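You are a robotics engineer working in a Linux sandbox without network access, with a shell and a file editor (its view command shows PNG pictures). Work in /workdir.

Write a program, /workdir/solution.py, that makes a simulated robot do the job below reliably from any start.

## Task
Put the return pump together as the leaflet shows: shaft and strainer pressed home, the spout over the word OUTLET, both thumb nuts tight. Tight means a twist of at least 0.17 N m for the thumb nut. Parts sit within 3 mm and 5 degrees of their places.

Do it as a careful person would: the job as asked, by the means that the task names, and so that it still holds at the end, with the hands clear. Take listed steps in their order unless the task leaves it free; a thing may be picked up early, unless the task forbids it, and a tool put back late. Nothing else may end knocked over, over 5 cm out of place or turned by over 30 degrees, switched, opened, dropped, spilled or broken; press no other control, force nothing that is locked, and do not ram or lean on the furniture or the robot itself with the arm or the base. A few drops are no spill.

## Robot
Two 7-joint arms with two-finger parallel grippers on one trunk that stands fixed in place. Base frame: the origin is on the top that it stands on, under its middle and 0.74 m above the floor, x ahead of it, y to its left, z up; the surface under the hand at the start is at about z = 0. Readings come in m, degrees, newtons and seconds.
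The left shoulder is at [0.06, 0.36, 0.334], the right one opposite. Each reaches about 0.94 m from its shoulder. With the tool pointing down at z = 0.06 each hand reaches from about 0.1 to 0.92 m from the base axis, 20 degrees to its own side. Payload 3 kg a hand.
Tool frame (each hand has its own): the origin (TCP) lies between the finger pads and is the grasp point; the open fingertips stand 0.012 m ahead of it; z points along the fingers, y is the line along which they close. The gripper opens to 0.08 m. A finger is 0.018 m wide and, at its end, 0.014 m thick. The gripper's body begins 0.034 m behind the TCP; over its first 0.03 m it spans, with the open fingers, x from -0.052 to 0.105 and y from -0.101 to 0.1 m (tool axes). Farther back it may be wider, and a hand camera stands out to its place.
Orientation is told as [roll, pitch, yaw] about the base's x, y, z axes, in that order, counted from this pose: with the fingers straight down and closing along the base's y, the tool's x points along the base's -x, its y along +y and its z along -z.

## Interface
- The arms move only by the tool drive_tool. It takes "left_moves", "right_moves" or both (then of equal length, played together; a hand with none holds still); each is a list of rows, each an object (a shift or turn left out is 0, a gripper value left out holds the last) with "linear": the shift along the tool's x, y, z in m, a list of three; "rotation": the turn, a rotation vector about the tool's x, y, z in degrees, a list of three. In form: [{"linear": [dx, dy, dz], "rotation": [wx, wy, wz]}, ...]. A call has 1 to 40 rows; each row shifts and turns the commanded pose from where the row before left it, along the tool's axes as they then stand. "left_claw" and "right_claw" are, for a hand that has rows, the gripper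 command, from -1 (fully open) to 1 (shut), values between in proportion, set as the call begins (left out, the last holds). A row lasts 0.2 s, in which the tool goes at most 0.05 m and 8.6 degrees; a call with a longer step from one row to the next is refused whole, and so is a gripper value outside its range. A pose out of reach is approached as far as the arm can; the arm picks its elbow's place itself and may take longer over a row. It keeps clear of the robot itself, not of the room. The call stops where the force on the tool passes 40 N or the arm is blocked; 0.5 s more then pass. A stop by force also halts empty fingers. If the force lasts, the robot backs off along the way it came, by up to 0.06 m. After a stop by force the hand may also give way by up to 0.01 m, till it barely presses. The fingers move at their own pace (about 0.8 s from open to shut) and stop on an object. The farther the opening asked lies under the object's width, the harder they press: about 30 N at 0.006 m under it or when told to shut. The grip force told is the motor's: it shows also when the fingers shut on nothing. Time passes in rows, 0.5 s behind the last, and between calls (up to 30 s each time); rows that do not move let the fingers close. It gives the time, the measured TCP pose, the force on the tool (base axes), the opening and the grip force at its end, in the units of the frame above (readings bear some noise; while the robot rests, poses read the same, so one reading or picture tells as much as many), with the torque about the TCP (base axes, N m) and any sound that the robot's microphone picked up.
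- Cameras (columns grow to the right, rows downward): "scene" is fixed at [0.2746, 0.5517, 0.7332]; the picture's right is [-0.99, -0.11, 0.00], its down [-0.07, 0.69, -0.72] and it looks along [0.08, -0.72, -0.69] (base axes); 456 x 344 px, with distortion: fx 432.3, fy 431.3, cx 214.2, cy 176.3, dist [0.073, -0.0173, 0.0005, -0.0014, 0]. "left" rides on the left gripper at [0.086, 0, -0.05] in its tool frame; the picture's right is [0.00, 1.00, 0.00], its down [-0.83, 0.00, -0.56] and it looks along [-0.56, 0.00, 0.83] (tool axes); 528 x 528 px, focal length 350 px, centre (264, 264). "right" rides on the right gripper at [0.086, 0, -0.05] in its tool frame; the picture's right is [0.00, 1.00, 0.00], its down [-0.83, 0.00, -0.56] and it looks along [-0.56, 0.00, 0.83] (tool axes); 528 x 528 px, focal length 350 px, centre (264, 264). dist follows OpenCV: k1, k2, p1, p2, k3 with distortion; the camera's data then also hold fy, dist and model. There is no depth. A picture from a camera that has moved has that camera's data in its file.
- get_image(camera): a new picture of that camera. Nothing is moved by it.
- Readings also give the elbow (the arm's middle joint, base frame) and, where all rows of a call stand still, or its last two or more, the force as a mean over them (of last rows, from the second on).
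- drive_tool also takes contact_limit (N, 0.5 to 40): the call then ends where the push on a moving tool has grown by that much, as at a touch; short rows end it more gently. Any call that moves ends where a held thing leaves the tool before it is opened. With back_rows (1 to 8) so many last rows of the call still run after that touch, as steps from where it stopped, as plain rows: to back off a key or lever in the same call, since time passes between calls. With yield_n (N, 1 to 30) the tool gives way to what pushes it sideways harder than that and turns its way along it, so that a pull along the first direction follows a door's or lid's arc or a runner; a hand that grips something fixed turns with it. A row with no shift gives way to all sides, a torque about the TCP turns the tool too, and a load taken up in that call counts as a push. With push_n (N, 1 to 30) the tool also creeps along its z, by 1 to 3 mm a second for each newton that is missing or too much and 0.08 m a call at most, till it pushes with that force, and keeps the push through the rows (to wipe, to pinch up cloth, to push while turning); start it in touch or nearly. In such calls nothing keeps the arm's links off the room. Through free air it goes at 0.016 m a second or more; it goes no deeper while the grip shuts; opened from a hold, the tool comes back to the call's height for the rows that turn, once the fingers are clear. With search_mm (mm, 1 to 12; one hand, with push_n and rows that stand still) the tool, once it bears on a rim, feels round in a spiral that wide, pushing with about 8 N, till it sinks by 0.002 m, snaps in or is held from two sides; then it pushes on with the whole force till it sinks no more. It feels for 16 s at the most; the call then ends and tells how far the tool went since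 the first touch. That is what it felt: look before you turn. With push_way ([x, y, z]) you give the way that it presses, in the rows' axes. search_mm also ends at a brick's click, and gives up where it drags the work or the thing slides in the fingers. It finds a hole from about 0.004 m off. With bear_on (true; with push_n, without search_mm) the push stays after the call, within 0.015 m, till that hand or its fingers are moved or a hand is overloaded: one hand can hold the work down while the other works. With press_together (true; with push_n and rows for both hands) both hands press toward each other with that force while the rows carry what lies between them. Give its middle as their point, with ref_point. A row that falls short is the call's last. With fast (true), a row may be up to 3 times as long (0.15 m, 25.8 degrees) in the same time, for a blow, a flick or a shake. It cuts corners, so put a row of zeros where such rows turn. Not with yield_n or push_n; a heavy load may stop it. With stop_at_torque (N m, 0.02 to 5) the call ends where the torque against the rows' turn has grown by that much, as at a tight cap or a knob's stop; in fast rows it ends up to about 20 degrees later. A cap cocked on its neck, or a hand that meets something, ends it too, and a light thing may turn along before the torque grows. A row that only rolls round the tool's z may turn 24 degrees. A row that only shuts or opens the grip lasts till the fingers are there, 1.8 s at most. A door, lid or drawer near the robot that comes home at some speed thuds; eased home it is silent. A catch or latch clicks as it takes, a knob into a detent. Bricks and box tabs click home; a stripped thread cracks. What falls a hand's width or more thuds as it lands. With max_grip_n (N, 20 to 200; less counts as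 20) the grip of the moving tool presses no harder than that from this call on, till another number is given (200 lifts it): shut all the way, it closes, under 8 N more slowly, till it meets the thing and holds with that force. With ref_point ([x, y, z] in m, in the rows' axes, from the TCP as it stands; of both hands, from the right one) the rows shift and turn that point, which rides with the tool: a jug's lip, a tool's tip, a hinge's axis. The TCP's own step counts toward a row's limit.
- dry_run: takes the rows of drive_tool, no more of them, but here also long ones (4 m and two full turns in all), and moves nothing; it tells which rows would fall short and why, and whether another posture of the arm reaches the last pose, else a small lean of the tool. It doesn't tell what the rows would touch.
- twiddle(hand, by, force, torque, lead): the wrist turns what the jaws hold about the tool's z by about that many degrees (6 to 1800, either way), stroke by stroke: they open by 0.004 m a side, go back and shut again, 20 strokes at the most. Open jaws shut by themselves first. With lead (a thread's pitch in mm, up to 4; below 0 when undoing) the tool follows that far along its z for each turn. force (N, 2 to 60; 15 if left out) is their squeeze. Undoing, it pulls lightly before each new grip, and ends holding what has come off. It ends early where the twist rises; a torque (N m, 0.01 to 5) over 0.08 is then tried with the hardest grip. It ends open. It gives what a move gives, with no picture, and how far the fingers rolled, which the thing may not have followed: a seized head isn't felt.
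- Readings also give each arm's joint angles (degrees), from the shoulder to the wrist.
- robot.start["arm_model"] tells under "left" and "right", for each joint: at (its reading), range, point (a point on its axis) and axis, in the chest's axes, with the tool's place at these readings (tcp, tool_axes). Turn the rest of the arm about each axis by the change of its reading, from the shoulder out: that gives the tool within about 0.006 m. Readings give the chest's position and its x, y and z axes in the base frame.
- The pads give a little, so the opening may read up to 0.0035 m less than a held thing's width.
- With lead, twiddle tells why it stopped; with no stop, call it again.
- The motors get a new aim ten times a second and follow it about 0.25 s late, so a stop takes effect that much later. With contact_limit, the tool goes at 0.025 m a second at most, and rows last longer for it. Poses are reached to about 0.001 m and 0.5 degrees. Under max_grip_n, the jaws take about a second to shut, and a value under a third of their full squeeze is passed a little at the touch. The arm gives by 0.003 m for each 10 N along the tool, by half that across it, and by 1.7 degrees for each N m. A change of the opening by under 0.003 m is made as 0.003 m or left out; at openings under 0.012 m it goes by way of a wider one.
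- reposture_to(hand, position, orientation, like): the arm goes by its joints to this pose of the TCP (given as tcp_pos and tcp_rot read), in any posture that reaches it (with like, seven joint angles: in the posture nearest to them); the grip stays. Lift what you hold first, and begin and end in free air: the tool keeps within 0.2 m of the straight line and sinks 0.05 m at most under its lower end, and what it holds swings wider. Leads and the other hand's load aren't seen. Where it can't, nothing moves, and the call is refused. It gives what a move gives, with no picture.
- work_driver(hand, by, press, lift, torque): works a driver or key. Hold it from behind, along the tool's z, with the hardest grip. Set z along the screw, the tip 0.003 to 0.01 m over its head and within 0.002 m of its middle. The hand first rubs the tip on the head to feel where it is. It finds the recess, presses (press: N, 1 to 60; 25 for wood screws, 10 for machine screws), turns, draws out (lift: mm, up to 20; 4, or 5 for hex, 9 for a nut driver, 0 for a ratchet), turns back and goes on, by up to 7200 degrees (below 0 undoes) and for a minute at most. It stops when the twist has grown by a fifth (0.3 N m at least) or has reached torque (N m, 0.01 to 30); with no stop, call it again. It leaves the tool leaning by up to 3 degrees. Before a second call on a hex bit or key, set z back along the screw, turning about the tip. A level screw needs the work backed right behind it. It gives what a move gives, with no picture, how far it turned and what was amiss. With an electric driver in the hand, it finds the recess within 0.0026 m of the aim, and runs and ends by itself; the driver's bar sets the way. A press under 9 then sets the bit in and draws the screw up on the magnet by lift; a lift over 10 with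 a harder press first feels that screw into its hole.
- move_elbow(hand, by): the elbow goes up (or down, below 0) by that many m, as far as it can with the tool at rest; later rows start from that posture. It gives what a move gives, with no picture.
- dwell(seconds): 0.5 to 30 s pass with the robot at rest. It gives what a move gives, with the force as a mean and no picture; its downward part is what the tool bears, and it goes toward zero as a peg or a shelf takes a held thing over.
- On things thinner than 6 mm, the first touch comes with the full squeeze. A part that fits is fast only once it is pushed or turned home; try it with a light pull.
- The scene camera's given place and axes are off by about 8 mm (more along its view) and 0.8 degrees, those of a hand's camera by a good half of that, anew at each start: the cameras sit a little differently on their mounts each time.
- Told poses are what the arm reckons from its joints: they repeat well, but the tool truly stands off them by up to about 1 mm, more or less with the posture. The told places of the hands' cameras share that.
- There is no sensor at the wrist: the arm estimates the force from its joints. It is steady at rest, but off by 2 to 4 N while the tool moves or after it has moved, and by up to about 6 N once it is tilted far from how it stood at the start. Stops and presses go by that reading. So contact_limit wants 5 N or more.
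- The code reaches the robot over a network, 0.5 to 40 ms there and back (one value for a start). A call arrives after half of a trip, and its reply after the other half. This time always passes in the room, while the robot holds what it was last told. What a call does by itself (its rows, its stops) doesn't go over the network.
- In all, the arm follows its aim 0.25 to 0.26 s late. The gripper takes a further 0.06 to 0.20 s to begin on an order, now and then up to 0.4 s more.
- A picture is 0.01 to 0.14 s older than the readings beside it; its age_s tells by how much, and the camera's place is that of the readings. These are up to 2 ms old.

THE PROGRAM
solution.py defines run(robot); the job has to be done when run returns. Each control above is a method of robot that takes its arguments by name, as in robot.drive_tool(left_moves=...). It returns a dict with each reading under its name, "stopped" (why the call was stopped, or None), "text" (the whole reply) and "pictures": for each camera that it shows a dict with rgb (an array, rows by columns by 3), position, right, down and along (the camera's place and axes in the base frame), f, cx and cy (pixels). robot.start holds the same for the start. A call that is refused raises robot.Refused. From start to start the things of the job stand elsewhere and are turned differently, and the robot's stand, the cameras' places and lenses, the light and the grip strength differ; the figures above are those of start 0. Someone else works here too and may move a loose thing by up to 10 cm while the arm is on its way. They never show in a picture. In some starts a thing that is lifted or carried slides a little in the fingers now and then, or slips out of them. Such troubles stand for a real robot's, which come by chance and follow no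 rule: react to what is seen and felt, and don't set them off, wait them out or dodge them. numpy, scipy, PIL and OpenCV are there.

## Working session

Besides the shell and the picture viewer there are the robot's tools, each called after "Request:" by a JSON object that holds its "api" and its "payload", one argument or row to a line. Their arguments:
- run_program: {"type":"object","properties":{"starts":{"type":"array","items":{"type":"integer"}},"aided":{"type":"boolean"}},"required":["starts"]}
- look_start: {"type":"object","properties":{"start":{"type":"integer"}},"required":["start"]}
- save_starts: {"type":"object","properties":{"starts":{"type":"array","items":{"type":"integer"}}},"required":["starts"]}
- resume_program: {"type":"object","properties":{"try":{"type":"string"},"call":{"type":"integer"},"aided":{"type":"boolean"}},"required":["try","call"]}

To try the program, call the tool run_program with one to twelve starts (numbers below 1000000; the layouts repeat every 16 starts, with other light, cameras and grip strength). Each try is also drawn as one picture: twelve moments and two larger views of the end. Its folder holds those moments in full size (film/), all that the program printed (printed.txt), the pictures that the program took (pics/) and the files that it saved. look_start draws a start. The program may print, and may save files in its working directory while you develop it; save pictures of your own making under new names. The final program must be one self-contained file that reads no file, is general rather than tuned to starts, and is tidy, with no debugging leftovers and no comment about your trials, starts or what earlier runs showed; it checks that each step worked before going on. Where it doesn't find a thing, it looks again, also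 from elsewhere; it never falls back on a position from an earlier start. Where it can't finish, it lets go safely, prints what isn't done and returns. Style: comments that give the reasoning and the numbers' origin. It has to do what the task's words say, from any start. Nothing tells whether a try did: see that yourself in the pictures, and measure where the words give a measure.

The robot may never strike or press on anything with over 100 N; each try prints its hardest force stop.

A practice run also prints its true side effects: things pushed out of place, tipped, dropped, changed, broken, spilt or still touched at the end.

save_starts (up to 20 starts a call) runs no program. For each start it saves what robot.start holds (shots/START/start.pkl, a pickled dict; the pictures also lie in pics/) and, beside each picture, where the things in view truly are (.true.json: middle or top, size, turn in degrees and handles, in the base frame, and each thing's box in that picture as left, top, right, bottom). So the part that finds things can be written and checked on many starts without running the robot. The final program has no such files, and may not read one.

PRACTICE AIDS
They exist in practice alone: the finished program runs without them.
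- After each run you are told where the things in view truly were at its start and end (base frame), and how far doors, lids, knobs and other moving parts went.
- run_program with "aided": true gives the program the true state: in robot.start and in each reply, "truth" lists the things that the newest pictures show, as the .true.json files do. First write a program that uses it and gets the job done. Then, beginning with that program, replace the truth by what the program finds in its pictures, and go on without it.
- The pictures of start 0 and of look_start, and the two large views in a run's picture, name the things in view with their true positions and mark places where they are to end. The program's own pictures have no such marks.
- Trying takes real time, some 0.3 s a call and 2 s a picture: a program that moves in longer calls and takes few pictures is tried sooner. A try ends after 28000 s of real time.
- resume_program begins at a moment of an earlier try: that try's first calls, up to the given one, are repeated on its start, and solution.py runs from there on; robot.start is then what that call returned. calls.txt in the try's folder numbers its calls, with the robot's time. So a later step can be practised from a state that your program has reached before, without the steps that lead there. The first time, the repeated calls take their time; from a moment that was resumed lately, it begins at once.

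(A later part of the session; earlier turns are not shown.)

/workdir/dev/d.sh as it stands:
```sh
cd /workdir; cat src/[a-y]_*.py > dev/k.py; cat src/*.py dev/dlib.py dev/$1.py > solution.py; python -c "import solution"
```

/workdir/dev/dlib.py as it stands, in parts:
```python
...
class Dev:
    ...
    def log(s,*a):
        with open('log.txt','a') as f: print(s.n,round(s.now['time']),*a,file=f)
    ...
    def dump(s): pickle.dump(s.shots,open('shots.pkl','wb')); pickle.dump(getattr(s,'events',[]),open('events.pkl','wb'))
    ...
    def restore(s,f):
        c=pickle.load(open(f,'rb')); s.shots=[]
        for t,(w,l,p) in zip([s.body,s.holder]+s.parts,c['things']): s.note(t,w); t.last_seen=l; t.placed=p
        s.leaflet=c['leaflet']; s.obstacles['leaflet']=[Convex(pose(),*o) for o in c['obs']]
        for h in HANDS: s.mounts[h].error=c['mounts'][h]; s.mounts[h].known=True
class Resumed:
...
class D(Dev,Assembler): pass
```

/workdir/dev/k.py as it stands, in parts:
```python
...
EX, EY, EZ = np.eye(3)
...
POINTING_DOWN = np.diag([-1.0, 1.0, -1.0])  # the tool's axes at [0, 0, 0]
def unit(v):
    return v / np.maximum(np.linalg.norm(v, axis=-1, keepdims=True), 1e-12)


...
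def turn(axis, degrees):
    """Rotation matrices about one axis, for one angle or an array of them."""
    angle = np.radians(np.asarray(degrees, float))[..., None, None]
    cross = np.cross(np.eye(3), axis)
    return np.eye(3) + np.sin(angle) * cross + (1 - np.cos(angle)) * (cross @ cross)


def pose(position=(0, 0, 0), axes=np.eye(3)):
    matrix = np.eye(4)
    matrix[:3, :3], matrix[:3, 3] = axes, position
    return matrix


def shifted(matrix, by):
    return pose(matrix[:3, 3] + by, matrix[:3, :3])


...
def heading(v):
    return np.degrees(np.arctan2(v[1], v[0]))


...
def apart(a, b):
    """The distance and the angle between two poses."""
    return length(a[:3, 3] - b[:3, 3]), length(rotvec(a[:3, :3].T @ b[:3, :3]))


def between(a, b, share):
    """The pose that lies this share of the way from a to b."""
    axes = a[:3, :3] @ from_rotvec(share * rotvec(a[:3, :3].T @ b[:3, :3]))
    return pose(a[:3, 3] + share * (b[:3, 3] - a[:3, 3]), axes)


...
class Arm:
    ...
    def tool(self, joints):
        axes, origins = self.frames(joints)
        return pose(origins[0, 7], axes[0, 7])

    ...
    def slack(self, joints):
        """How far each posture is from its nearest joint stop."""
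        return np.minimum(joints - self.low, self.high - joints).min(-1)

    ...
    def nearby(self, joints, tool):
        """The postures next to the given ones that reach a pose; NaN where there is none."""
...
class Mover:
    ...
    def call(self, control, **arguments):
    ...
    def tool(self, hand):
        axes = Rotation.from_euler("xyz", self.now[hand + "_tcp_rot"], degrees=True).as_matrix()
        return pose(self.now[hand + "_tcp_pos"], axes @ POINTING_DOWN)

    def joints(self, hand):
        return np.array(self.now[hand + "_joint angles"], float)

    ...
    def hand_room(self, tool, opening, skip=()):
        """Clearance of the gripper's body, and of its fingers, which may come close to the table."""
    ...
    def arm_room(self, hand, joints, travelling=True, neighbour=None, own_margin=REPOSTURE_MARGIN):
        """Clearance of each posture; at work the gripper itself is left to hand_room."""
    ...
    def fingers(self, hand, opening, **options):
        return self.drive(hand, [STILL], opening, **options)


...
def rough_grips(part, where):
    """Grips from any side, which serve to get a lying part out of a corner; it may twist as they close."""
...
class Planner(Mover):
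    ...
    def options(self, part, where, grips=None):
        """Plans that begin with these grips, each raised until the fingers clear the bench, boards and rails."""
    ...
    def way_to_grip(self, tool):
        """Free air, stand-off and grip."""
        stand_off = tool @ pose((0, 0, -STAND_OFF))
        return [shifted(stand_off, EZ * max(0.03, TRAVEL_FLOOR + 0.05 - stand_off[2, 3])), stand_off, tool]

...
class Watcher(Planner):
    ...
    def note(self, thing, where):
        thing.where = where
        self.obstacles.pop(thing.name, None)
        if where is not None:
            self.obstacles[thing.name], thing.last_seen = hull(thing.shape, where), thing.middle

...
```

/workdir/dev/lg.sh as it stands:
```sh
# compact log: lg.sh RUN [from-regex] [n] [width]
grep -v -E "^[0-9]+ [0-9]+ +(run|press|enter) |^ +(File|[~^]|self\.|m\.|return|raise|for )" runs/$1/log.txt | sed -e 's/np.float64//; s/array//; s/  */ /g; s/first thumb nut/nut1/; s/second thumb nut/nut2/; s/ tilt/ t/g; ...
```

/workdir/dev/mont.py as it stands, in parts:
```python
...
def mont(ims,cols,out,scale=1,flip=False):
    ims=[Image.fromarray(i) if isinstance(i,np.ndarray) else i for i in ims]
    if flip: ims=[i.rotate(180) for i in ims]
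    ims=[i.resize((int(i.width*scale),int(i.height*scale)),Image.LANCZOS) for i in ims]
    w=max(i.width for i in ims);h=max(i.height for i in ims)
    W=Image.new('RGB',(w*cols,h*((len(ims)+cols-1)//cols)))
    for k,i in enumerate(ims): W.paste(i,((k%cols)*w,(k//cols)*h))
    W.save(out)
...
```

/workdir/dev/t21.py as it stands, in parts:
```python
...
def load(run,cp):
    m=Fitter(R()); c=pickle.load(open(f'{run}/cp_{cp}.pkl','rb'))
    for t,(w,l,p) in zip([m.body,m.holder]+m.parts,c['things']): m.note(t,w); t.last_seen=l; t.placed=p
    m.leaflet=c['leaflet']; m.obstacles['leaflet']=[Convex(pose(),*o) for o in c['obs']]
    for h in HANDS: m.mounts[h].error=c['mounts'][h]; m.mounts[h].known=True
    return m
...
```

```bash
cd /workdir && sh dev/lg.sh 045_start0 "DROPPED nut2" 26 190 | grep -v onpump; echo; sh dev/lg.sh 045_start5 "DROPPED nut1" 10 190 | grep -v onpump; grep -h -E "INSPECT|TROUBLE" runs/045_start{2,10}/log.txt | sed -e 's/  */ /g' | cut -c1-150
```

```text
575 894 DROPPED nut2
575 894 TAKE gap 0.0
575 894 TROUBLE nut2 test drop ['take', 'take', 'take', 'withdraw']
580 899 suspect est [ 227. -443.3 12.4] t 90.3 | err [ 0. 0.3 -0.4] t 90 z [-0.003, 0.027] shot 66
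587 922 REFUSED reposture_to reposture_to was refused: it found no way there; nothing moved
588 923 REFUSED reposture_to reposture_to was refused: it found no way there; nothing moved
589 924 REFUSED reposture_to reposture_to was refused: it found no way there; nothing moved
594 935 REFUSED reposture_to reposture_to was refused: it found no way there; nothing moved
595 936 REFUSED reposture_to reposture_to was refused: it found no way there; nothing moved
596 938 ! OOR [ 57.5 79.2 53.8 33.8 -42.5 75.9 104.3] ['left hand out of reach, approached as far as the arm can: row 2 (row 2: the arm would meet the other arm; short by 0.009 m and 3.0 deg
616 975 REFUSED reposture_to reposture_to was refused: it found no way there; nothing moved
617 976 REFUSED reposture_to reposture_to was refused: it found no way there; nothing moved
618 978 REFUSED reposture_to reposture_to was refused: it found no way there; nothing moved
622 988 REFUSED reposture_to reposture_to was refused: it found no way there; nothing moved
623 989 REFUSED reposture_to reposture_to was refused: it found no way there; nothing moved
623 989 REFUSED reposture_to reposture_to was refused: it found no way there; nothing moved
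624 990 REFUSED reposture_to reposture_to was refused: it found no way there; nothing moved
625 993 ! OOR [ 56.7 86.4 73.9 30.4 -60.8 79.1 109. ] ['left hand out of reach, approached as far as the arm can: row 2 (row 2: the arm would meet the other arm; short by 0.011 m and 5.0 deg
637 1012 refit nut2 0.87 est [ 226.8 -443.4 12.4] t 90.5 | err [ 0.2 0.4 -0.4] t 90 z [-0.003, 0.027] shot 68
637 1012 INSPECT nut2 0.87 est [ 226.8 -443.4 12.4] t 90.5 | err [ 0.2 0.4 -0.4] t 90 z [-0.003, 0.027] shot 68
637 1012 PLAN nut2 [ 226.8 -443.4 12.4] ((4.4), 'right', 'tilt', 45, 'camera down', 'w', 25, '', '', ([ 289.9, -165.9, 98.8]))
643 1020 refit nut2 0.93 est [ 227.2 -443.3 12.4] t 92.4 | err [-0.2 0.3 -0.4] t 90 z [-0.003, 0.027] shot 69
646 1022 refit nut2 0.75 est [ 226.5 -443.3 12.5] t 93.6 | err [ 0.5 0.3 -0.5] t 90 z [-0.003, 0.027] shot 70
648 1028 shut right 0.0235 [ 237.5 -447.7 14.8]
651 1031 TAKE gap 0.0235

364 542 DROPPED nut1
364 542 TAKE gap 0.0
364 542 TROUBLE nut1 test drop ['take', 'take', 'take', 'withdraw']
370 550 suspect est [169.7 118.5 18.1] t 180.0 | err [-1.7 0.5 -0.1] t 180 z [0.0, 0.037] shot 55
376 563 refit nut1 0.96 est [169.6 118.7 18.2] t 180.0 | err [-1.6 0.3 -0.2] t 180 z [0.0, 0.037] shot 57
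376 563 INSPECT nut1 0.96 est [169.6 118.7 18.2] t 180.0 | err [-1.6 0.3 -0.2] t 180 z [0.0, 0.037] shot 57
376 563 PLAN nut1 [169.6 118.7 18.2] None
376 563 TROUBLE nut1 no grip on it is in reach ['reach']
155 274 TROUBLE impeller test drop ['take', 'take', 'take', 'withdraw']
178 321 INSPECT impeller 0.92 est [205.8 319.6 33.1] tilt 0.0 | true-est [ 0.2 -1.6 -0.1] tilt 0 z [0.0, 0.066] shot 27
245 425 TROUBLE seal ring test drop ['take', 'take', 'take', 'withdraw']
258 438 INSPECT seal ring 0.94 est [351.7 368.1 20.9] tilt 0.6 | true-est [ 0.3 -1.1 0.1] tilt 0 z [0.019, 0.023] shot 36
298 497 TROUBLE cover test drop ['take', 'take', 'take', 'withdraw']
316 527 INSPECT cover 0.96 est [ 192.8 -258.2 20.3] tilt 0.0 | true-est [0.2 0.2 0.7] tilt 0 z [0.0, 0.042] shot 45
365 609 TROUBLE first thumb nut test drop ['take', 'take', 'take', 'withdraw']
378 627 INSPECT first thumb nut 0.79 est [ 65.8 -113.2 10.2] tilt 76.4 | true-est [ 0.2 -0.8 0.8] tilt 77 z [-0.008, 0.029] shot 54
415 679 TROUBLE first thumb nut the left hand did not arrive: stopped in row 8 (left hand): the held thing left the tool; the commanded pose is now th
425 694 INSPECT first thumb nut 0.85 est [ 99.9 -172.1 10.6] tilt 77.9 | true-est [-0.9 -0.9 0.4] tilt 78 z [-0.01, 0.032] shot 62
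462 747 INSPECT first thumb nut 0.91 est [ 188.9 -180.3 12.1] tilt 90.6 | true-est [ 0.1 -0.7 -0.1] tilt 90 z [-0.006, 0.03] shot 68
632 1015 TROUBLE second thumb nut test drop ['take', 'take', 'take', 'withdraw']
643 1031 INSPECT second thumb nut 0.83 est [305.1 14. 10.8] tilt 77.0 | true-est [-0.1 -0. 0.2] tilt 78 z [-0.01, 0.032] shot 80
984 1483 TROUBLE strainer test drop ['take', 'take', 'take', 'withdraw']
995 1495 INSPECT strainer 0.99 est [315.5 -62.7 17.8] tilt 90.3 | true-est [ 0.5 -0.3 0.2] tilt 90 z [0.0, 0.037] shot 98
156 255 INSPECT impeller 0.63 est [ 51.5 208.1 17.1] tilt 83.0 | true-est [ 1.5 0.9 -1.1] tilt 82 z [-0.012, 0.044] shot 26
159 258 INSPECT impeller 0.59 est [ 51.5 208.2 17.1] tilt 82.9 | true-est [ 1.5 0.8 -1.1] tilt 82 z [-0.012, 0.044] shot 27
166 265 INSPECT impeller 0.0 est [323.8 36. 17.1] tilt 81.3 | true-est [-270.8 173. -1.1] tilt 82 z [-0.012, 0.044] shot 29
178 281 INSPECT impeller 0.19 est [269.9 158.3 32.4] tilt 0.0 | true-est [-216.9 50.7 -16.4] tilt 82 z [-0.012, 0.044] shot 32
204 347 TROUBLE impeller test drop ['take', 'take', 'take', 'withdraw']
231 395 INSPECT impeller 0.64 est [ 69.6 227.3 17. ] tilt 81.6 | true-est [ 1.4 -0.3 -1. ] tilt 82 z [-0.006, 0.039] shot 39
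247 418 INSPECT impeller 0.53 est [ 71.3 224.6 16.9] tilt 82.0 | true-est [-0.3 2.4 -0.9] tilt 82 z [-0.006, 0.039] shot 42
264 449 INSPECT impeller 0.19 est [311.9 26.8 102.9] tilt 71.0 | true-est [-240.9 200.2 -86.9] tilt 82 z [-0.006, 0.039] shot 46
278 473 INSPECT impeller 0.0 est [272. 153.8 17.1] tilt 82.1 | true-est [-201. 73.2 -1.1] tilt 82 z [-0.006, 0.039] shot 48
383 657 TROUBLE seal ring test drop ['take', 'take', 'take', 'withdraw']
394 667 INSPECT seal ring 0.92 est [265.1 165.5 20.7] tilt 0.7 | true-est [0.9 0.5 0.3] tilt 0 z [0.019, 0.023] shot 60
443 749 TROUBLE cover test drop ['take', 'take', 'take', 'withdraw']
452 760 INSPECT cover 0.91 est [ 361.8 -245.2 21.1] tilt 0.0 | true-est [ 0.2 0.2 -0.1] tilt 0 z [0.0, 0.042] shot 69
497 817 TROUBLE first thumb nut test drop ['take', 'take', 'take', 'withdraw']
513 842 INSPECT first thumb nut 0.85 est [ 226.9 -382.2 10.8] tilt 77.2 | true-est [-0.9 -0.8 0.2] tilt 77 z [-0.008, 0.029] shot 77
710 1158 TROUBLE second thumb nut test drop ['take', 'take', 'take', 'withdraw']
728 1188 INSPECT second thumb nut 0.81 est [ 240.3 -306.4 10.6] tilt 78.2 | true-est [-0.3 -0.6 0.4] tilt 78 z [-0.01, 0.032] shot 92
762 1243 INSPECT second thumb nut 0.84 est [ 341.5 -330.6 10.7] tilt 77.9 | true-est [-0.5 -0.4 0.3] tilt 78 z [-0.01, 0.032] shot 98
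1088 1680 TROUBLE strainer test drop ['take', 'take', 'take', 'withdraw']
1099 1690 INSPECT strainer 0.91 est [ 286.4 -280.1 17.7] tilt 89.7 | true-est [-0.4 0.1 0.3] tilt 90 z [-0.007, 0.043] shot 117
```

```bash
cd /workdir && sh dev/lg.sh 045_start0 "^651 1031" 16 190 | grep -v onpump; sed -n '/CHECKPOINT 0/,/DROPPED imp/p' runs/045_start10/log.txt | grep -v -E "onpump|suspect"| sed -e 's/  */ /g' | cut -c1-170; sed -n '/CHECKPOINT 4d/,/CHECKPOINT 5/p' runs/045_start10/log.txt | grep -E "PLAN|TAKE|TROUB|ENTER|inhand" | sed -e 's/  */ /g' | cut -c1-170
```

```text
651 1031 TAKE gap 0.0235
653 1034 ! right [ 284.8 -363.4 141. ] F ('inst', [2.9, 0.5, 1.3]) T -0.12 gap 0.0 stopped in row 8 (right hand): the held thing left the tool; the commanded pose is now the thud 
653 1034 TROUBLE nut2 the right hand did not arrive: stopped in row 8 (right hand): the held thing left the tool; the commanded pose is now the measured one ['mount', 'carry', 'go', 'travel'
656 1038 suspect est [ 147.1 -264.7 10.8] t 77.6 | err [-0.1 0.7 0.2] t 77 z [-0.008, 0.029] shot 71
669 1067 refit nut2 0.82 est [ 147.6 -263.6 10.5] t 77.9 | err [-0.6 -0.4 0.5] t 77 z [-0.008, 0.029] shot 73
669 1067 INSPECT nut2 0.82 est [ 147.6 -263.6 10.5] t 77.9 | err [-0.6 -0.4 0.5] t 77 z [-0.008, 0.029] shot 73
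669 1067 PLAN nut2 [ 147.6 -263.6 10.5] ((9.8), 'left', 'tilt', 79, 'camera down', 'w', 39, '', 'relay', ([296. , 90. , 12.4]))
673 1089 refit nut2 0.78 est [ 148.4 -263.5 10.6] t 80.8 | err [-1.4 -0.5 0.4] t 77 z [-0.008, 0.029] shot 74
674 1089 PLAN nut2 [ 148.4 -263.5 10.6] ((11.3), 'left', 'tilt', 82, 'camera down', 'w', 39, '', 'relay', ([303. , 73. , 12.4]))
677 1108 refit nut2 0.76 est [ 148.4 -263.8 10.7] t 82.0 | err [-1.4 -0.2 0.3] t 77 z [-0.008, 0.029] shot 75
678 1108 PLAN nut2 [ 148.4 -263.8 10.7] ((12.3), 'left', 'tilt', 83, 'camera down', 'w', 38, '', 'relay', ([296. , 90. , 12.4]))
681 1128 refit nut2 0.71 est [ 148.7 -263.4 10.7] t 82.9 | err [-1.7 -0.6 0.3] t 77 z [-0.008, 0.029] shot 76
682 1128 PLAN nut2 [ 148.7 -263.4 10.7] ((14.3), 'left', 'tilt', 84, 'camera down', 'w', 38, '', 'relay', ([296. , 90. , 12.4]))
684 1146 refit nut2 0.67 est [ 148.4 -263.3 10.7] t 83.4 | err [-1.4 -0.7 0.3] t 77 z [-0.008, 0.029] shot 77
685 1146 PLAN nut2 [ 148.4 -263.3 10.7] ((15.7), 'left', 'tilt', 84, 'camera down', 'w', 38, '', 'relay', ([303. , 107. , 12.4]))
138 228 CHECKPOINT 0 cpu 43
138 228 PLAN impeller [129.7 189.3 32.6] (np.float64(1.4), 'right', 'tilt', 15, 'camera down', 'w', 38, '', '', array([289.6, -20.2, 42.5]))
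142 235 refit impeller 0.69 est [129.2 189.4 32.7] tilt 0.0 | true-est [ 0.8 -0.4 0.3] tilt 0 z [0.0, 0.066] shot 23
145 236 refit impeller 0.06 est [128.4 190.5 32.8] tilt 0.0 | true-est [-35.4 15.5 0.2] tilt 1 z [0.0, 0.067] shot 24
145 236 spot impeller False
156 255 refit impeller 0.63 est [ 51.5 208.1 17.1] tilt 83.0 | true-est [ 1.5 0.9 -1.1] tilt 82 z [-0.012, 0.044] shot 26
156 255 INSPECT impeller 0.63 est [ 51.5 208.1 17.1] tilt 83.0 | true-est [ 1.5 0.9 -1.1] tilt 82 z [-0.012, 0.044] shot 26
159 258 refit impeller 0.59 est [ 51.5 208.2 17.1] tilt 82.9 | true-est [ 1.5 0.8 -1.1] tilt 82 z [-0.012, 0.044] shot 27
159 258 INSPECT impeller 0.59 est [ 51.5 208.2 17.1] tilt 82.9 | true-est [ 1.5 0.8 -1.1] tilt 82 z [-0.012, 0.044] shot 27
166 265 refit impeller 0.18 est [323.8 36. 17.1] tilt 81.3 | true-est [-270.8 173. -1.1] tilt 82 z [-0.012, 0.044] shot 29
166 265 INSPECT impeller 0.0 est [323.8 36. 17.1] tilt 81.3 | true-est [-270.8 173. -1.1] tilt 82 z [-0.012, 0.044] shot 29
178 281 refit impeller 0.19 est [269.9 158.3 32.4] tilt 0.0 | true-est [-216.9 50.7 -16.4] tilt 82 z [-0.012, 0.044] shot 32
178 281 INSPECT impeller 0.19 est [269.9 158.3 32.4] tilt 0.0 | true-est [-216.9 50.7 -16.4] tilt 82 z [-0.012, 0.044] shot 32
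188 300 PLAN impeller [ 51.5 208.1 17.1] (np.float64(7.7), 'right', 'tilt', 105, 'camera up', 'w', 37, '', 'relay', array([309.4, 289.4, 12.5]))
195 335 refit impeller 0.78 est [ 51.3 208.2 17. ] tilt 82.2 | true-est [ 1.7 0.8 -1. ] tilt 82 z [-0.012, 0.044] shot 35
198 336 refit impeller 0.7 est [ 51.7 208.5 17. ] tilt 83.1 | true-est [ 1.3 0.5 -1. ] tilt 82 z [-0.012, 0.044] shot 36
200 342 shut right 0.0241 [ 72.3 202.3 15. ]
204 347 shut right 0.0 [ 74.5 205.2 89.3]
204 347 DROPPED impeller
697 1140 PLAN second thumb nut [ 234.1 -330.5 12.4] (np.float64(4.1), 'right', 'tilt', 45, 'camera down', 'w', 25, '', '', array([289.5, -66.2, 98.7]))
710 1158 TAKE gap 0.0
710 1158 TROUBLE second thumb nut test drop ['take', 'take', 'take', 'withdraw']
728 1188 PLAN second thumb nut [ 240.3 -306.4 10.6] (np.float64(5.2), 'left', 'tilt', 79, 'camera down', 'w', 39, '', 'relay', array([ 326. , -330. , 12.4]))
739 1213 TAKE gap 0.0366
762 1243 PLAN second thumb nut [ 341.5 -330.6 10.7] (np.float64(2.2), 'left', 'tilt', 60, 'camera up', 'w', 25, '', '', array([289.5, -66.2, 98.7]))
774 1260 TAKE gap 0.0231
785 1272 inhand 1 0.72 est [289.6 -66.3 132.3] tilt 0.2 | true-est [-0.6 0.3 -1.3] tilt 0 z [0.113, 0.15] moved(tool) [-0.4 0.1 -0.1] [0. 0.1 0. ] pump [0.6 0.2 0.1] shot
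793 1283 ENTER False aside [ 3.5 -0. ] F [-0.1 1.9 8.1] level 104.5 off [ 3.2 -0.1]
798 1289 ENTER True aside [0. 0.] F [ 0.5 -1.3 -0.1] level 98.7 off [-0. 0.2]
```

```bash
cd /workdir && sed -n 670,690p runs/045_start0/calls.txt | cut -c1-260; ls runs/045_start0/film | head -20; grep -c . runs/045_start0/calls.txt
```

```text
670 1087.2 s reposture_to
671 1088.2 s reposture_to
672 1089.0 s drive_tool
673 1089.0 s get_image
674 1089.1 s dry_run
675 1107.7 s reposture_to
676 1108.4 s drive_tool
677 1108.4 s get_image
678 1108.5 s dry_run
679 1127.1 s reposture_to
680 1127.8 s drive_tool
681 1127.8 s get_image
682 1127.9 s dry_run
683 1146.0 s drive_tool
684 1146.1 s get_image
685 1146.2 s dry_run
686 1164.8 s reposture_to
687 1165.5 s drive_tool
688 1165.5 s get_image
689 1165.6 s dry_run
690 1185.0 s reposture_to
00_0s.png
01_44s.png
02_88s.png
03_167s.png
04_262s.png
05_377s.png
06_597s.png
07_779s.png
08_963s.png
09_1212s.png
10_1419s.png
11_1728s.png
893
```

```bash
cd /workdir/dev && cat > t37.py <<'E'
from t21 import *
S=pickle.load(open('../runs/045_start0/shots.pkl','rb'))
mont([S[i][1]['rgb'] for i in (71,73,74,75)],2,'../pics/m.png')
for i in (74,75,76,77): print(S[i][2]['left_joint angles'],S[i][2]['right_joint angles'],S[i][2]['left_tcp_pos'],S[i][2]['left_tcp_rot'])
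E
python t37.py
```

```text
[70.2, 21.7, 11.8, 126.0, 38.9, 15.3, -70.4] [-147.9, -14.8, -1.8, 124.8, -0.6, 70.2, 0.8] [0.1587, -0.2411, 0.1449] [-0.2, -24.9, -114.6]
[73.3, 21.6, 8.3, 125.3, 41.9, 17.2, -74.6] [-147.9, -14.8, -1.8, 124.8, -0.6, 70.2, 0.8] [0.1603, -0.241, 0.1451] [-0.1, -24.9, -116.5]
[70.1, 21.8, 11.2, 125.3, 39.8, 17.3, -74.5] [-147.9, -14.8, -1.8, 124.8, -0.6, 70.2, 0.8] [0.1604, -0.2411, 0.145] [-0.1, -24.9, -117.8]
[70.1, 21.8, 11.2, 125.3, 39.8, 17.3, -74.5] [-147.9, -14.8, -1.8, 124.8, -0.6, 70.2, 0.8] [0.1604, -0.2411, 0.145] [-0.1, -24.9, -117.8]
```

View /workdir/pics/m.png

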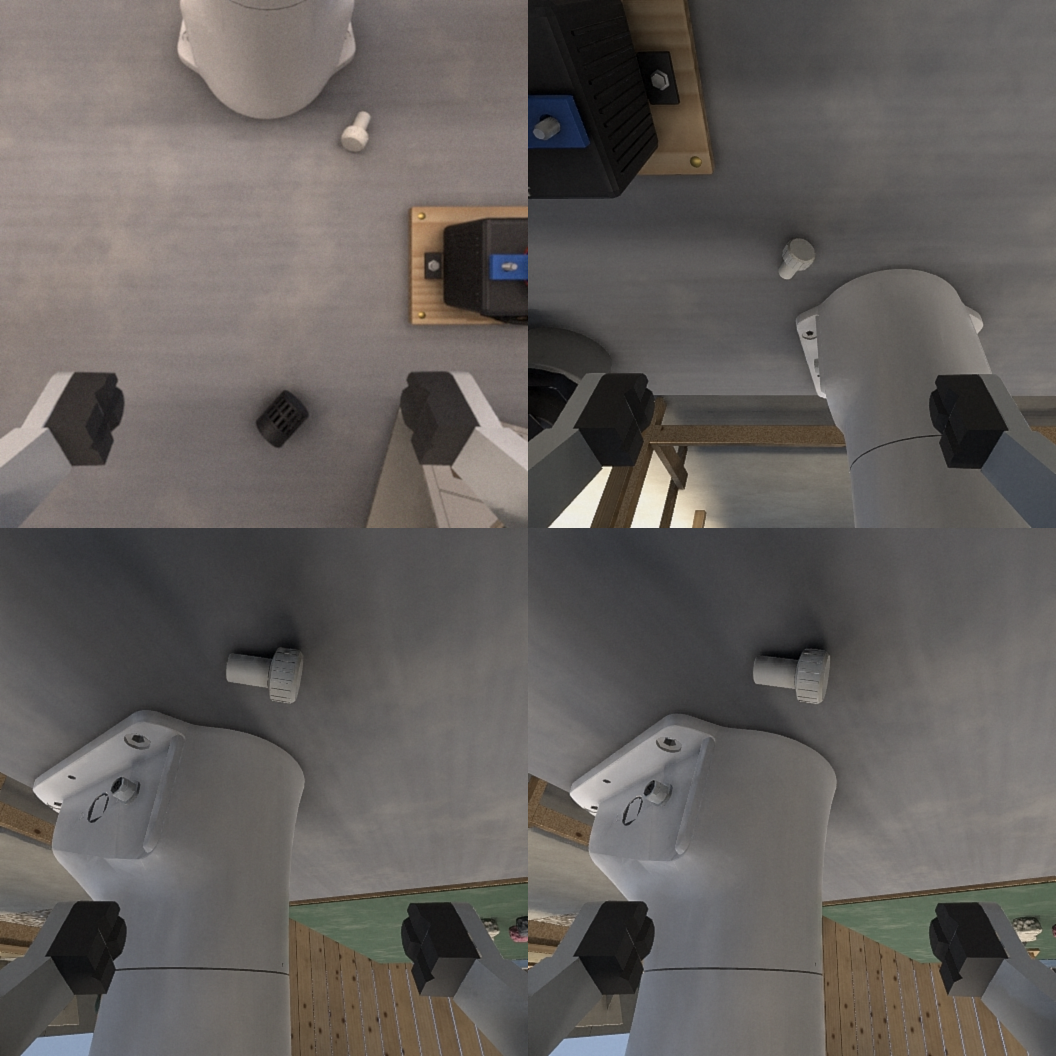

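```bash
cd /workdir && cat > dev/x9.py <<'E'
def run(robot):
    m=D(Resumed(robot)); m.restore('/workdir/runs/045_start0/cp_4d.pkl')
    S=pickle.load(open('/workdir/runs/045_start0/events.pkl','rb'))
    w=[e for e in S if e[2]=='refit' and e[0]==669][0][5]
    p=m.nuts[1]; m.note(p,w); p.has_fallen=True
    hand='left'; arm=m.arms[hand]; out=[]
    opts=[o for o in m.options(p,w)+m.options(p,w,rough_grips(p,w)) if o.hand==hand]
    here=m.tool(hand)
    opts=[o for o in opts if apart(here,w@o.held)[1]<100 and m.hand_room(w@o.held,o.opening,[p.name])>0.002]
    rng=np.random.default_rng(0); opts=[opts[i] for i in rng.permutation(len(opts))[:110]]
    for o in opts:
        way=m.way_to_grip(w@o.held); q=m.joints(hand)
        for a,b in zip([here]+way,way):
            for s in np.linspace(0,1,8)[1:]: q=arm.nearby(np.nan_to_num(q),between(a,b,s))[0]
        rows=m.rows(hand,way,0.04)
        t=m.call('dry_run',left_moves=rows)['text']
        room=m.arm_room(hand,q[None],False,None,0)[0] if np.isfinite(q).all() else np.nan
        out.append((way,q,t,o.opening))
        m.log(round(room*1000,1),'slack',round(arm.slack(q),1),len(rows),t.replace('\n','|')[:230])
    pickle.dump((out,m.joints('right')),open('dry.pkl','wb'))
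E
sh dev/d.sh x9
```

```text
(no output)
```

Request:
{"api": "resume_program", "payload": {
  "try": "045_start0",
  "call": 673,
  "aided": true
}}

```text
start 0: the program ran to its end; ended at 1104 s after 110 calls; force stops 0; side effects: none; picture: runs/046_start0/film.png
truly, at the start (base frame, m): impeller middle [0.296, 0.044, 0.033], turned -42.0 degrees; orange seal ring middle [0.145, 0.077, 0.021], turned -74.0 degrees; blue pump cover middle [0.142, -0.193, 0.021], turned 61.0 degrees; ceramic shaft middle [0.119, 0.166, 0.051], turned -74.0 degrees; thumb nut middle [0.285, -0.353, 0.013], turned 62.0 degrees; thumb nut middle [0.237, -0.427, 0.013], turned 158.0 degrees; intake strainer middle [0.447, -0.345, 0.018], turned 138.0 degrees; leaflet middle [0.577, -0.037, 0.133], turned -106.0 degrees
truly, at the end (base frame, m): blue pump cover middle [0.274, -0.119, 0.109], turned -90.0 degrees; thumb nut middle [0.29, -0.074, 0.112], turned -98.0 degrees; thumb nut middle [0.192, -0.412, 0.011], turned -149.0 degrees; intake strainer middle [0.447, -0.345, 0.018], turned 138.0 degrees; pump parts holder middle [0.135, 0.11, 0.014], turned -74.0 degrees
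```

```bash
cd /workdir; sort -k3 -n runs/046_start0/log.txt | cut -d' ' -f3- | cut -c1-210 | awk 'NR%2==1' | head -60
```

```text
-93.6 slack 49.4 11 left hand would fall short: row 4, 5, 6, 7, 8, 9, 10, 11 (row 4: the arm would meet the other arm; short by 0.007 m and 7.0 degrees; no clear posture reaches the last pose from here)
-92.3 slack 29.6 15 left hand would fall short: row 4, 5, 6, 7, 8, 9, 10, 11, 12, 13, 15 (row 4: the arm would meet the other arm; short by 0.007 m and 8.0 degrees; no clear posture reaches the last pose from h
-91.3 slack 47.7 11 left hand would fall short: row 4, 5, 6, 7, 8, 9, 10, 11 (row 4: the arm would meet the other arm; short by 0.007 m and 7.0 degrees; no clear posture reaches the last pose from here)
-84.4 slack 49.8 12 left hand would fall short: row 4, 5, 6, 7, 8, 9, 10, 11, 12 (row 4: the arm would meet the other arm; short by 0.003 m and 4.0 degrees; no clear posture reaches the last pose from here)
-82.9 slack 38.5 15 left hand would fall short: row 4, 5, 6, 7, 8, 9, 10, 11, 12, 13, 15 (row 4: the arm would meet the other arm; short by 0.007 m and 8.0 degrees; no clear posture reaches the last pose from h
-77.7 slack 44.0 16 left hand would fall short: row 4, 5, 6, 7, 8, 9, 10, 11, 12, 13, 14, 16 (row 4: the arm would meet the other arm; short by 0.003 m and 3.0 degrees; no clear posture reaches the last pose fr
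-75.1 slack 44.8 11 left hand would fall short: row 4, 5, 6, 7, 8, 9, 10, 11 (row 4: the arm would meet the other arm; short by 0.004 m and 4.0 degrees; no clear posture reaches the last pose from here)
-73.4 slack 51.3 13 left hand would fall short: row 5, 6, 7, 8, 9, 10, 11, 13 (row 5: the arm would meet the other arm; short by 0.006 m and 7.0 degrees; no clear posture reaches the last pose from here)
-69.4 slack 40.3 14 left hand would fall short: row 5, 6, 7, 8, 9, 10, 13, 14 (row 5: the arm would meet the robot's body; short by 0.003 m and 7.0 degrees; no clear posture reaches the last pose from here)
-65.7 slack 48.0 17 left hand would fall short: row 5, 6, 7, 8, 9, 10, 11, 12, 13, 14, 15, 17 (row 5: the arm would meet the other arm; short by 0.005 m and 7.0 degrees; no clear posture reaches the last pose f
-61.5 slack 53.8 14 left hand would fall short: row 6, 7, 8, 9, 10, 11, 12, 14 (row 6: the arm would meet the other arm; short by 0.005 m and 8.0 degrees; no clear posture reaches the last pose from here)
-59.7 slack 44.3 14 left hand would fall short: row 4, 5, 6, 7, 8, 9, 10, 11, 12, 13, 14 (row 4: the arm would meet the other arm; short by 0.003 m and 4.0 degrees; no clear posture reaches the last pose from h
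-56.8 slack 44.2 13 left hand would fall short: row 4, 5, 6, 7, 8, 9, 10, 11, 12, 13 (row 4: the arm would meet the other arm; short by 0.005 m and 6.0 degrees; no clear posture reaches the last pose from here)
-54.7 slack 55.3 15 left hand would fall short: row 6, 7, 8, 9, 10, 11, 12, 13, 15 (row 6: the arm would meet the other arm; short by 0.002 m and 4.0 degrees; no clear posture reaches the last pose from here)
-54.1 slack 43.9 13 left hand would fall short: row 4, 5, 6, 7, 8, 9, 10, 11, 12, 13 (row 4: the arm would meet the other arm; short by 0.004 m and 5.0 degrees; no clear posture reaches the last pose from here)
-51.9 slack 33.0 16 left hand would fall short: row 5, 6, 7, 8, 9, 10, 11, 12, 15, 16 (row 5: the arm would meet the robot's body; short by 0.003 m and 8.0 degrees; no clear posture reaches the last pose from h
-51.4 slack 53.9 13 left hand would fall short: row 4, 5, 6, 7, 8, 9, 10, 11, 12, 13 (row 4: the arm would meet the robot's body; short by 0.002 m and 3.0 degrees; no clear posture reaches the last pose from he
-49.6 slack 54.6 16 left hand would fall short: row 8, 9, 10, 11, 12, 13, 14, 15, 16 (row 8: the arm would meet the robot's body; short by 0.003 m and 8.0 degrees; no clear posture reaches the last pose from he
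-48.8 slack 32.9 16 left hand would fall short: row 5, 6, 7, 8, 9, 10, 11, 12, 15, 16 (row 5: the arm would meet the robot's body; short by 0.002 m and 6.0 degrees; no clear posture reaches the last pose from h
-48.0 slack 55.3 16 left hand would fall short: row 8, 9, 10, 11, 12, 13, 14, 15, 16 (row 8: the arm would meet the robot's body; short by 0.003 m and 8.0 degrees; no clear posture reaches the last pose from he
-46.7 slack 54.0 14 left hand would fall short: row 5, 6, 7, 8, 9, 10, 11, 12, 13, 14 (row 5: the arm would meet the robot's body; short by 0.002 m and 8.0 degrees; no clear posture reaches the last pose from h
-44.6 slack 56.4 16 left hand would fall short: row 8, 9, 10, 11, 12, 13, 14, 15, 16 (row 8: the arm would meet the robot's body; short by 0.001 m and 5.0 degrees; no clear posture reaches the last pose from he
-44.3 slack 54.5 13 left hand would fall short: row 5, 6, 7, 8, 9, 10, 11, 12, 13 (row 5: the arm would meet the robot's body; short by 0.003 m and 7.0 degrees; no clear posture reaches the last pose from here)
-43.5 slack 45.7 14 left hand would fall short: row 5, 6, 7, 8, 9, 10, 11, 12, 13, 14 (row 5: the arm would meet the other arm; short by 0.004 m and 7.0 degrees; no clear posture reaches the last pose from here
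-40.8 slack 46.3 14 left hand would fall short: row 5, 6, 7, 8, 9, 10, 11, 12, 13, 14 (row 5: the arm would meet the other arm; short by 0.004 m and 7.0 degrees; no clear posture reaches the last pose from here
-40.3 slack 44.1 12 left hand would fall short: row 5, 6, 7, 8, 9, 10, 11, 12 (row 5: the arm would meet the other arm; short by 0.006 m and 7.0 degrees; no clear posture reaches the last pose from here)
-37.7 slack 55.3 11 left hand would fall short: row 4, 5, 6, 7, 8, 9, 10, 11 (row 4: the arm would meet the robot's body; short by 0.003 m and 5.0 degrees; no clear posture reaches the last pose from here)
-36.4 slack 54.3 14 left hand would fall short: row 7, 8, 9, 10, 11, 12, 13, 14 (row 7: the arm would meet the robot's body; short by 0.002 m and 4.0 degrees; no clear posture reaches the last pose from here)
-35.7 slack 54.9 11 left hand would fall short: row 5, 6, 7, 8, 9, 10, 11 (row 5: the arm would meet the robot's body; short by 0.004 m and 7.0 degrees; no clear posture reaches the last pose from here)
-33.9 slack 55.7 13 left hand would fall short: row 5, 6, 7, 8, 9, 10, 11, 12, 13 (row 5: the arm would meet the other arm; short by 0.001 m and 3.0 degrees; no clear posture reaches the last pose from here)
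-33.1 slack 55.3 9 left hand would fall short: row 4, 5, 6, 7, 8, 9 (row 4: the arm would meet the other arm; short by 0.006 m and 7.0 degrees; no clear posture reaches the last pose from here)
-30.2 slack 56.2 14 left hand would fall short: row 8, 9, 10, 11, 12, 13, 14 (row 8: the arm would meet the robot's body; short by 0.003 m and 8.0 degrees; no clear posture reaches the last pose from here)
-27.9 slack 48.1 16 left hand would fall short: row 9, 10, 11, 12, 15, 16 (row 9: the arm would meet the robot's body; short by 0.001 m and 3.0 degrees; no clear posture reaches the last pose from here)
-26.0 slack 55.9 8 left hand would fall short: row 4, 5, 6, 7, 8 (row 4: the arm would meet the other arm; short by 0.007 m and 7.0 degrees; no clear posture reaches the last pose from here)
-24.6 slack 55.9 9 left hand would fall short: row 4, 5, 6, 7, 8, 9 (row 4: the arm would meet the robot's body; short by 0.003 m and 5.0 degrees; no clear posture reaches the last pose from here)
-23.3 slack 55.5 8 left hand would fall short: row 4, 5, 6, 7, 8 (row 4: the arm would meet the other arm; short by 0.006 m and 7.0 degrees; no clear posture reaches the last pose from here; it does with the to
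-21.4 slack 56.1 8 left hand would fall short: row 4, 6, 7, 8 (row 4: the arm would meet the other arm; short by 0.006 m and 7.0 degrees; no clear posture reaches the last pose from here; it does with the tool 
-19.5 slack 55.1 8 left hand would fall short: row 4, 5, 6, 7, 8 (row 4: the arm would meet the other arm; short by 0.006 m and 7.0 degrees; no clear posture reaches the last pose from here; it does with the to
-17.7 slack 55.7 8 left hand would fall short: row 4, 6, 7, 8 (row 4: the arm would meet the other arm; short by 0.006 m and 7.0 degrees; no clear posture reaches the last pose from here; it does with the tool 
-15.3 slack 54.7 9 left hand would fall short: row 5, 7, 8, 9 (row 5: the arm would meet the other arm; short by 0.003 m and 4.0 degrees; no clear posture reaches the last pose from here; it does with the tool 
-12.6 slack 54.9 8 left hand would fall short: row 4, 6, 7, 8 (row 4: the arm would meet the other arm; short by 0.007 m and 7.0 degrees; no clear posture reaches the last pose from here; it does with the tool 
-12.2 slack 56.4 8 left hand would fall short: row 4, 6, 7, 8 (row 4: the arm would meet the other arm; short by 0.006 m and 6.0 degrees; no clear posture reaches the last pose from here; it does with the tool 
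-10.8 slack 56.9 9 left hand would fall short: row 5, 7, 8, 9 (row 5: the arm would meet the other arm; short by 0.003 m and 5.0 degrees; no clear posture reaches the last pose from here; it does with the tool 
-9.1 slack 57.6 9 left hand would fall short: row 5, 7, 8, 9 (row 5: the arm would meet the other arm; short by 0.003 m and 5.0 degrees; no clear posture reaches the last pose from here; it does with the tool t
-4.2 slack 25.2 8 left hand would fall short: row 7, 8 (row 7: the arm would meet the robot's body; short by 0.026 m and 0.0 degrees; no clear posture reaches the last pose from here)
nan slack nan 16 left hand would fall short: row 4, 5, 6, 7, 8, 9, 10, 11, 12, 13, 14, 15, 16 (row 4: the arm would meet the other arm; short by 0.003 m and 4.0 degrees; no clear posture reaches the last pose f
nan slack nan 16 left hand would fall short: row 4, 5, 6, 7, 8, 9, 10, 11, 12, 13, 14, 16 (row 4: the arm would meet the other arm; short by 0.006 m and 8.0 degrees; no clear posture reaches the last pose from 
nan slack nan 16 left hand would fall short: row 4, 5, 6, 7, 8, 9, 10, 11, 12, 13, 14, 16 (row 4: the arm would meet the other arm; short by 0.003 m and 4.0 degrees; no clear posture reaches the last pose from 
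nan slack nan 15 left hand would fall short: row 3, 4, 5, 6, 7, 8, 9, 10, 11, 12, 13, 15 (row 3: the arm would meet the other arm; short by 0.003 m and 3.0 degrees; no clear posture reaches the last pose from h
1.1 slack 25.3 8 left hand would fall short: row 7, 8 (row 7: the arm would meet the robot's body; short by 0.019 m and 0.0 degrees; no clear posture reaches the last pose from here)
7.4 slack 53.6 12 left hand would fall short: row 12 (row 12: the arm would meet the robot's body; short by 0.014 m and 0.0 degrees; no clear posture reaches the last pose from here; it does with the tool turne
9.5 slack 28.9 6 left hand would fall short: row 6 (row 6: the arm would meet the robot's body; short by 0.019 m and 0.0 degrees; no clear posture reaches the last pose from here; it does with the tool turned b
10.8 slack 53.1 10 left hand would fall short: row 10 (row 10: the arm would meet the robot's body; short by 0.027 m and 0.0 degrees; no clear posture reaches the last pose from here; it does with the tool turn
12.9 slack 29.7 6 every row is in reach
16.5 slack 43.8 6 left hand would fall short: row 6 (row 6: the arm would meet the robot's body; short by 0.006 m and 0.0 degrees; no clear posture reaches the last pose from here; it does with the tool turned 
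```

```bash
cd /workdir && cat > dev/x9.py <<'E'
def run(robot):
    m=D(Resumed(robot)); hand='left'; arm=m.arms[hand]
    out=pickle.load(open('/workdir/runs/046_start0/dry.pkl','rb'))[0]
    out=[o for o in out if np.isfinite(o[1]).all() and m.arm_room(hand,o[1][None],False,None,0)[0]>-0.012]
    for opening in (0.08,0.02):
        m.fingers(hand,opening)
        for way,q,t,_ in out:
            t=m.call('dry_run',left_moves=m.rows(hand,way,0.04))['text']
            m.log(opening,round(m.arm_room(hand,q[None],False,None,0)[0]*1000,1),t.replace('\n','|')[26:300])
    # boundary data: straight approaches of the hand to the other arm's foot and to the trunk
    rng=np.random.default_rng(1); data=[]; here=m.tool(hand); m.fingers(hand,0.045)
    for i in range(420):
        yaw=rng.uniform(-80,80); axes=turn(EZ,yaw)@turn(EZ,heading(here[:3,1]))@turn(EZ,-90)@POINTING_DOWN@turn(EY,rng.uniform(-55,30))
        a=pose((0.17,-0.12,0.25),here[:3,:3]); b=pose((0.19,-0.13,0.25),axes)
        c=pose((rng.uniform(0.14,0.22),rng.uniform(-0.2,-0.14),rng.choice([0.012,0.012,0.03,0.06])),axes)
        goal=np.array([0.06,-0.36,0]) if i%3 else np.array([0,0,0])
        d=shifted(c,turn(EZ,rng.uniform(-20,20))@unit((goal-c[:3,3])*(1,1,0))*0.13)
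        rows=m.rows(hand,[a,b,c],0.3); n=len(rows); last=m.rows(hand,[a,b,c,d],0.3)[n:]
        if n+len(last)>40: continue
        t=m.call('dry_run',left_moves=rows+last)['text']; data.append(([a,b,c,d],n,t))
    pickle.dump((data,m.joints('left'),m.joints('right'),here),open('dry.pkl','wb'))
E
sh dev/d.sh x9
```

```text
(no output)
```

Request:
{"api": "resume_program", "payload": {
  "try": "045_start0",
  "call": 673,
  "aided": true
}}

```text
start 0: the program ran to its end; ended at 1102 s after 461 calls; force stops 0; side effects: none; picture: runs/047_start0/film.png
truly, at the start (base frame, m): impeller middle [0.296, 0.044, 0.033], turned -42.0 degrees; orange seal ring middle [0.145, 0.077, 0.021], turned -74.0 degrees; blue pump cover middle [0.142, -0.193, 0.021], turned 61.0 degrees; ceramic shaft middle [0.119, 0.166, 0.051], turned -74.0 degrees; thumb nut middle [0.285, -0.353, 0.013], turned 62.0 degrees; thumb nut middle [0.237, -0.427, 0.013], turned 158.0 degrees; intake strainer middle [0.447, -0.345, 0.018], turned 138.0 degrees; leaflet middle [0.577, -0.037, 0.133], turned -106.0 degrees
truly, at the end (base frame, m): blue pump cover middle [0.274, -0.119, 0.109], turned -90.0 degrees; thumb nut middle [0.29, -0.074, 0.112], turned -98.0 degrees; thumb nut middle [0.192, -0.412, 0.011], turned -149.0 degrees; intake strainer middle [0.447, -0.345, 0.018], turned 138.0 degrees; pump parts holder middle [0.135, 0.11, 0.014], turned -74.0 degrees
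```

```bash
cd /workdir && cut -d' ' -f3- runs/047_start0/log.txt | sort -k2,2n -k1,1n | sed -e 's/the arm would meet//; s/no clear posture reaches the last pose from here/NCP/' | cut -c1-190 | tail -28; python - <<'E'
import pickle
d=pickle.load(open('runs/047_start0/dry.pkl','rb'))[0]; print(len(d))
for x in d[:8]: print(x[1],x[2][:200])
E
```

```text
0.02 -3.5 : row 11, 12 (row 11:  the robot's body; short by 0.011 m and 0.0 degrees; NCP; it does with the tool turned by [-11.0, 10.0, 4.0] degrees about the base axes)
0.08 -3.5 : row 11, 12 (row 11:  the robot's body; short by 0.011 m and 0.0 degrees; NCP)
0.02 -1.6 : row 12 (row 12:  the robot's body; short by 0.012 m and 0.0 degrees; NCP; it does with the tool turned by [-14.0, -1.0, 6.0] degrees about the base axes)
0.02 -1.6 : row 12 (row 12:  the robot's body; short by 0.012 m and 0.0 degrees; NCP; it does with the tool turned by [-14.0, -1.0, 6.0] degrees about the base axes)
0.08 -1.6 : row 12 (row 12:  the robot's body; short by 0.012 m and 0.0 degrees; NCP; it does with the tool turned by [-14.0, -1.0, 6.0] degrees about the base axes)
0.08 -1.6 : row 12 (row 12:  the robot's body; short by 0.027 m and 0.0 degrees; NCP; it does with the tool turned by [-11.0, 10.0, 4.0] degrees about the base axes)
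0.02 -0.5 : row 10 (row 10:  the robot's body; short by 0.027 m and 0.0 degrees; NCP; it does with the tool turned by [-13.0, 7.0, 4.0] degrees about the base axes)
0.02 -0.5 : row 10 (row 10:  the robot's body; short by 0.027 m and 0.0 degrees; NCP; it does with the tool turned by [-13.0, 7.0, 4.0] degrees about the base axes)
0.08 -0.5 : row 10 (row 10:  the robot's body; short by 0.027 m and 0.0 degrees; NCP; it does with the tool turned by [-13.0, 7.0, 4.0] degrees about the base axes)
0.08 -0.5 : row 10 (row 10:  the robot's body; short by 0.027 m and 0.0 degrees; NCP; it does with the tool turned by [-13.0, 7.0, 4.0] degrees about the base axes)
0.02 0.8 : row 7, 8 (row 7:  the robot's body; short by 0.005 m and 0.0 degrees; NCP; it does with the tool turned by [-11.0, 9.0, -5.0] degrees about the base axes)
0.08 0.8 : row 7, 8 (row 7:  the robot's body; short by 0.017 m and 0.0 degrees; NCP)
0.02 1.1 : row 7, 8 (row 7:  the robot's body; short by 0.005 m and 0.0 degrees; NCP; it does with the tool turned by [-11.0, 9.0, -5.0] degrees about the base axes)
0.08 1.1 : row 7, 8 (row 7:  the robot's body; short by 0.019 m and 0.0 degrees; NCP)
0.02 3.0 : row 10 (row 10:  the robot's body; short by 0.019 m and 0.0 degrees; NCP; it does with the tool turned by [-13.0, 7.0, 4.0] degrees about the base axes)
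0.08 3.0 : row 10 (row 10:  the robot's body; short by 0.019 m and 0.0 degrees; NCP; it does with the tool turned by [-13.0, 7.0, 4.0] degrees about the base axes)
0.02 9.3 : row 6 (row 6:  the robot's body; short by 0.017 m and 0.0 degrees; NCP; it does with the tool turned by [2.0, 13.0, -6.0] degrees about the base axes)
0.08 9.3 : row 6 (row 6:  the robot's body; short by 0.017 m and 0.0 degrees; NCP; it does with the tool turned by [2.0, 13.0, -6.0] degrees about the base axes)
0.02 9.5 : row 6 (row 6:  the robot's body; short by 0.017 m and 0.0 degrees; NCP; it does with the tool turned by [2.0, 13.0, -6.0] degrees about the base axes)
0.08 9.5 : row 6 (row 6:  the robot's body; short by 0.017 m and 0.0 degrees; NCP; it does with the tool turned by [2.0, 13.0, -6.0] degrees about the base axes)
0.02 12.9 
0.08 12.9 
0.02 14.5 : row 5 (row 5:  the robot's body; short by 0.017 m and 0.0 degrees; NCP; it does with the tool turned by [-14.0, -4.0, 4.0] degrees about the base axes)
0.08 14.5 : row 5 (row 5:  the robot's body; short by 0.019 m and 0.0 degrees; NCP; it does with the tool turned by [-14.0, -4.0, 4.0] degrees about the base axes)
0.02 16.5 : row 6 (row 6:  the robot's body; short by 0.006 m and 0.0 degrees; NCP; it does with the tool turned by [-14.0, -1.0, 4.0] degrees about the base axes)
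0.08 16.5 : row 6 (row 6:  the robot's body; short by 0.006 m and 0.0 degrees; NCP; it does with the tool turned by [-14.0, -1.0, 4.0] degrees about the base axes)
0.02 18.3 : row 5 (row 5:  the robot's body; short by 0.014 m and 0.0 degrees; NCP; it does with the tool turned by [-14.0, -4.0, 4.0] degrees about the base axes)
0.08 18.3 : row 5 (row 5:  the robot's body; short by 0.014 m and 0.0 degrees; NCP; it does with the tool turned by [-14.0, -4.0, 4.0] degrees about the base axes)
420
9 left hand would fall short: row 9, 10 (row 9: the arm would meet the other arm; short by 0.089 m and 0.0 degrees; no clear posture reaches the last pose from here)
9 left hand would fall short: row 10 (row 10: the arm would meet the robot's body; short by 0.111 m and 0.0 degrees; no clear posture reaches the last pose from here)
3 left hand would fall short: row 4 (row 4: the arm would meet the robot's body; short by 0.027 m and 0.0 degrees; no clear posture reaches the last pose from here; it does with the tool turned by [-26.
5 left hand would fall short: row 6 (row 6: the arm would meet the robot's body; short by 0.054 m and 0.0 degrees; no clear posture reaches the last pose from here; it does with the tool turned by [8.0,
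9 left hand would fall short: row 10 (row 10: the arm would meet the robot's body; short by 0.108 m and 0.0 degrees; no clear posture reaches the last pose from here)
12 left hand would fall short: row 12, 13 (row 12: the arm would meet the other arm; short by 0.089 m and 0.0 degrees; no clear posture reaches the last pose from here)
9 every row is in reach
12 left hand would fall short: row 13 (row 13: the arm would meet the robot's body; short by 0.077 m and 0.0 degrees; no clear posture reaches the last pose from here)
```

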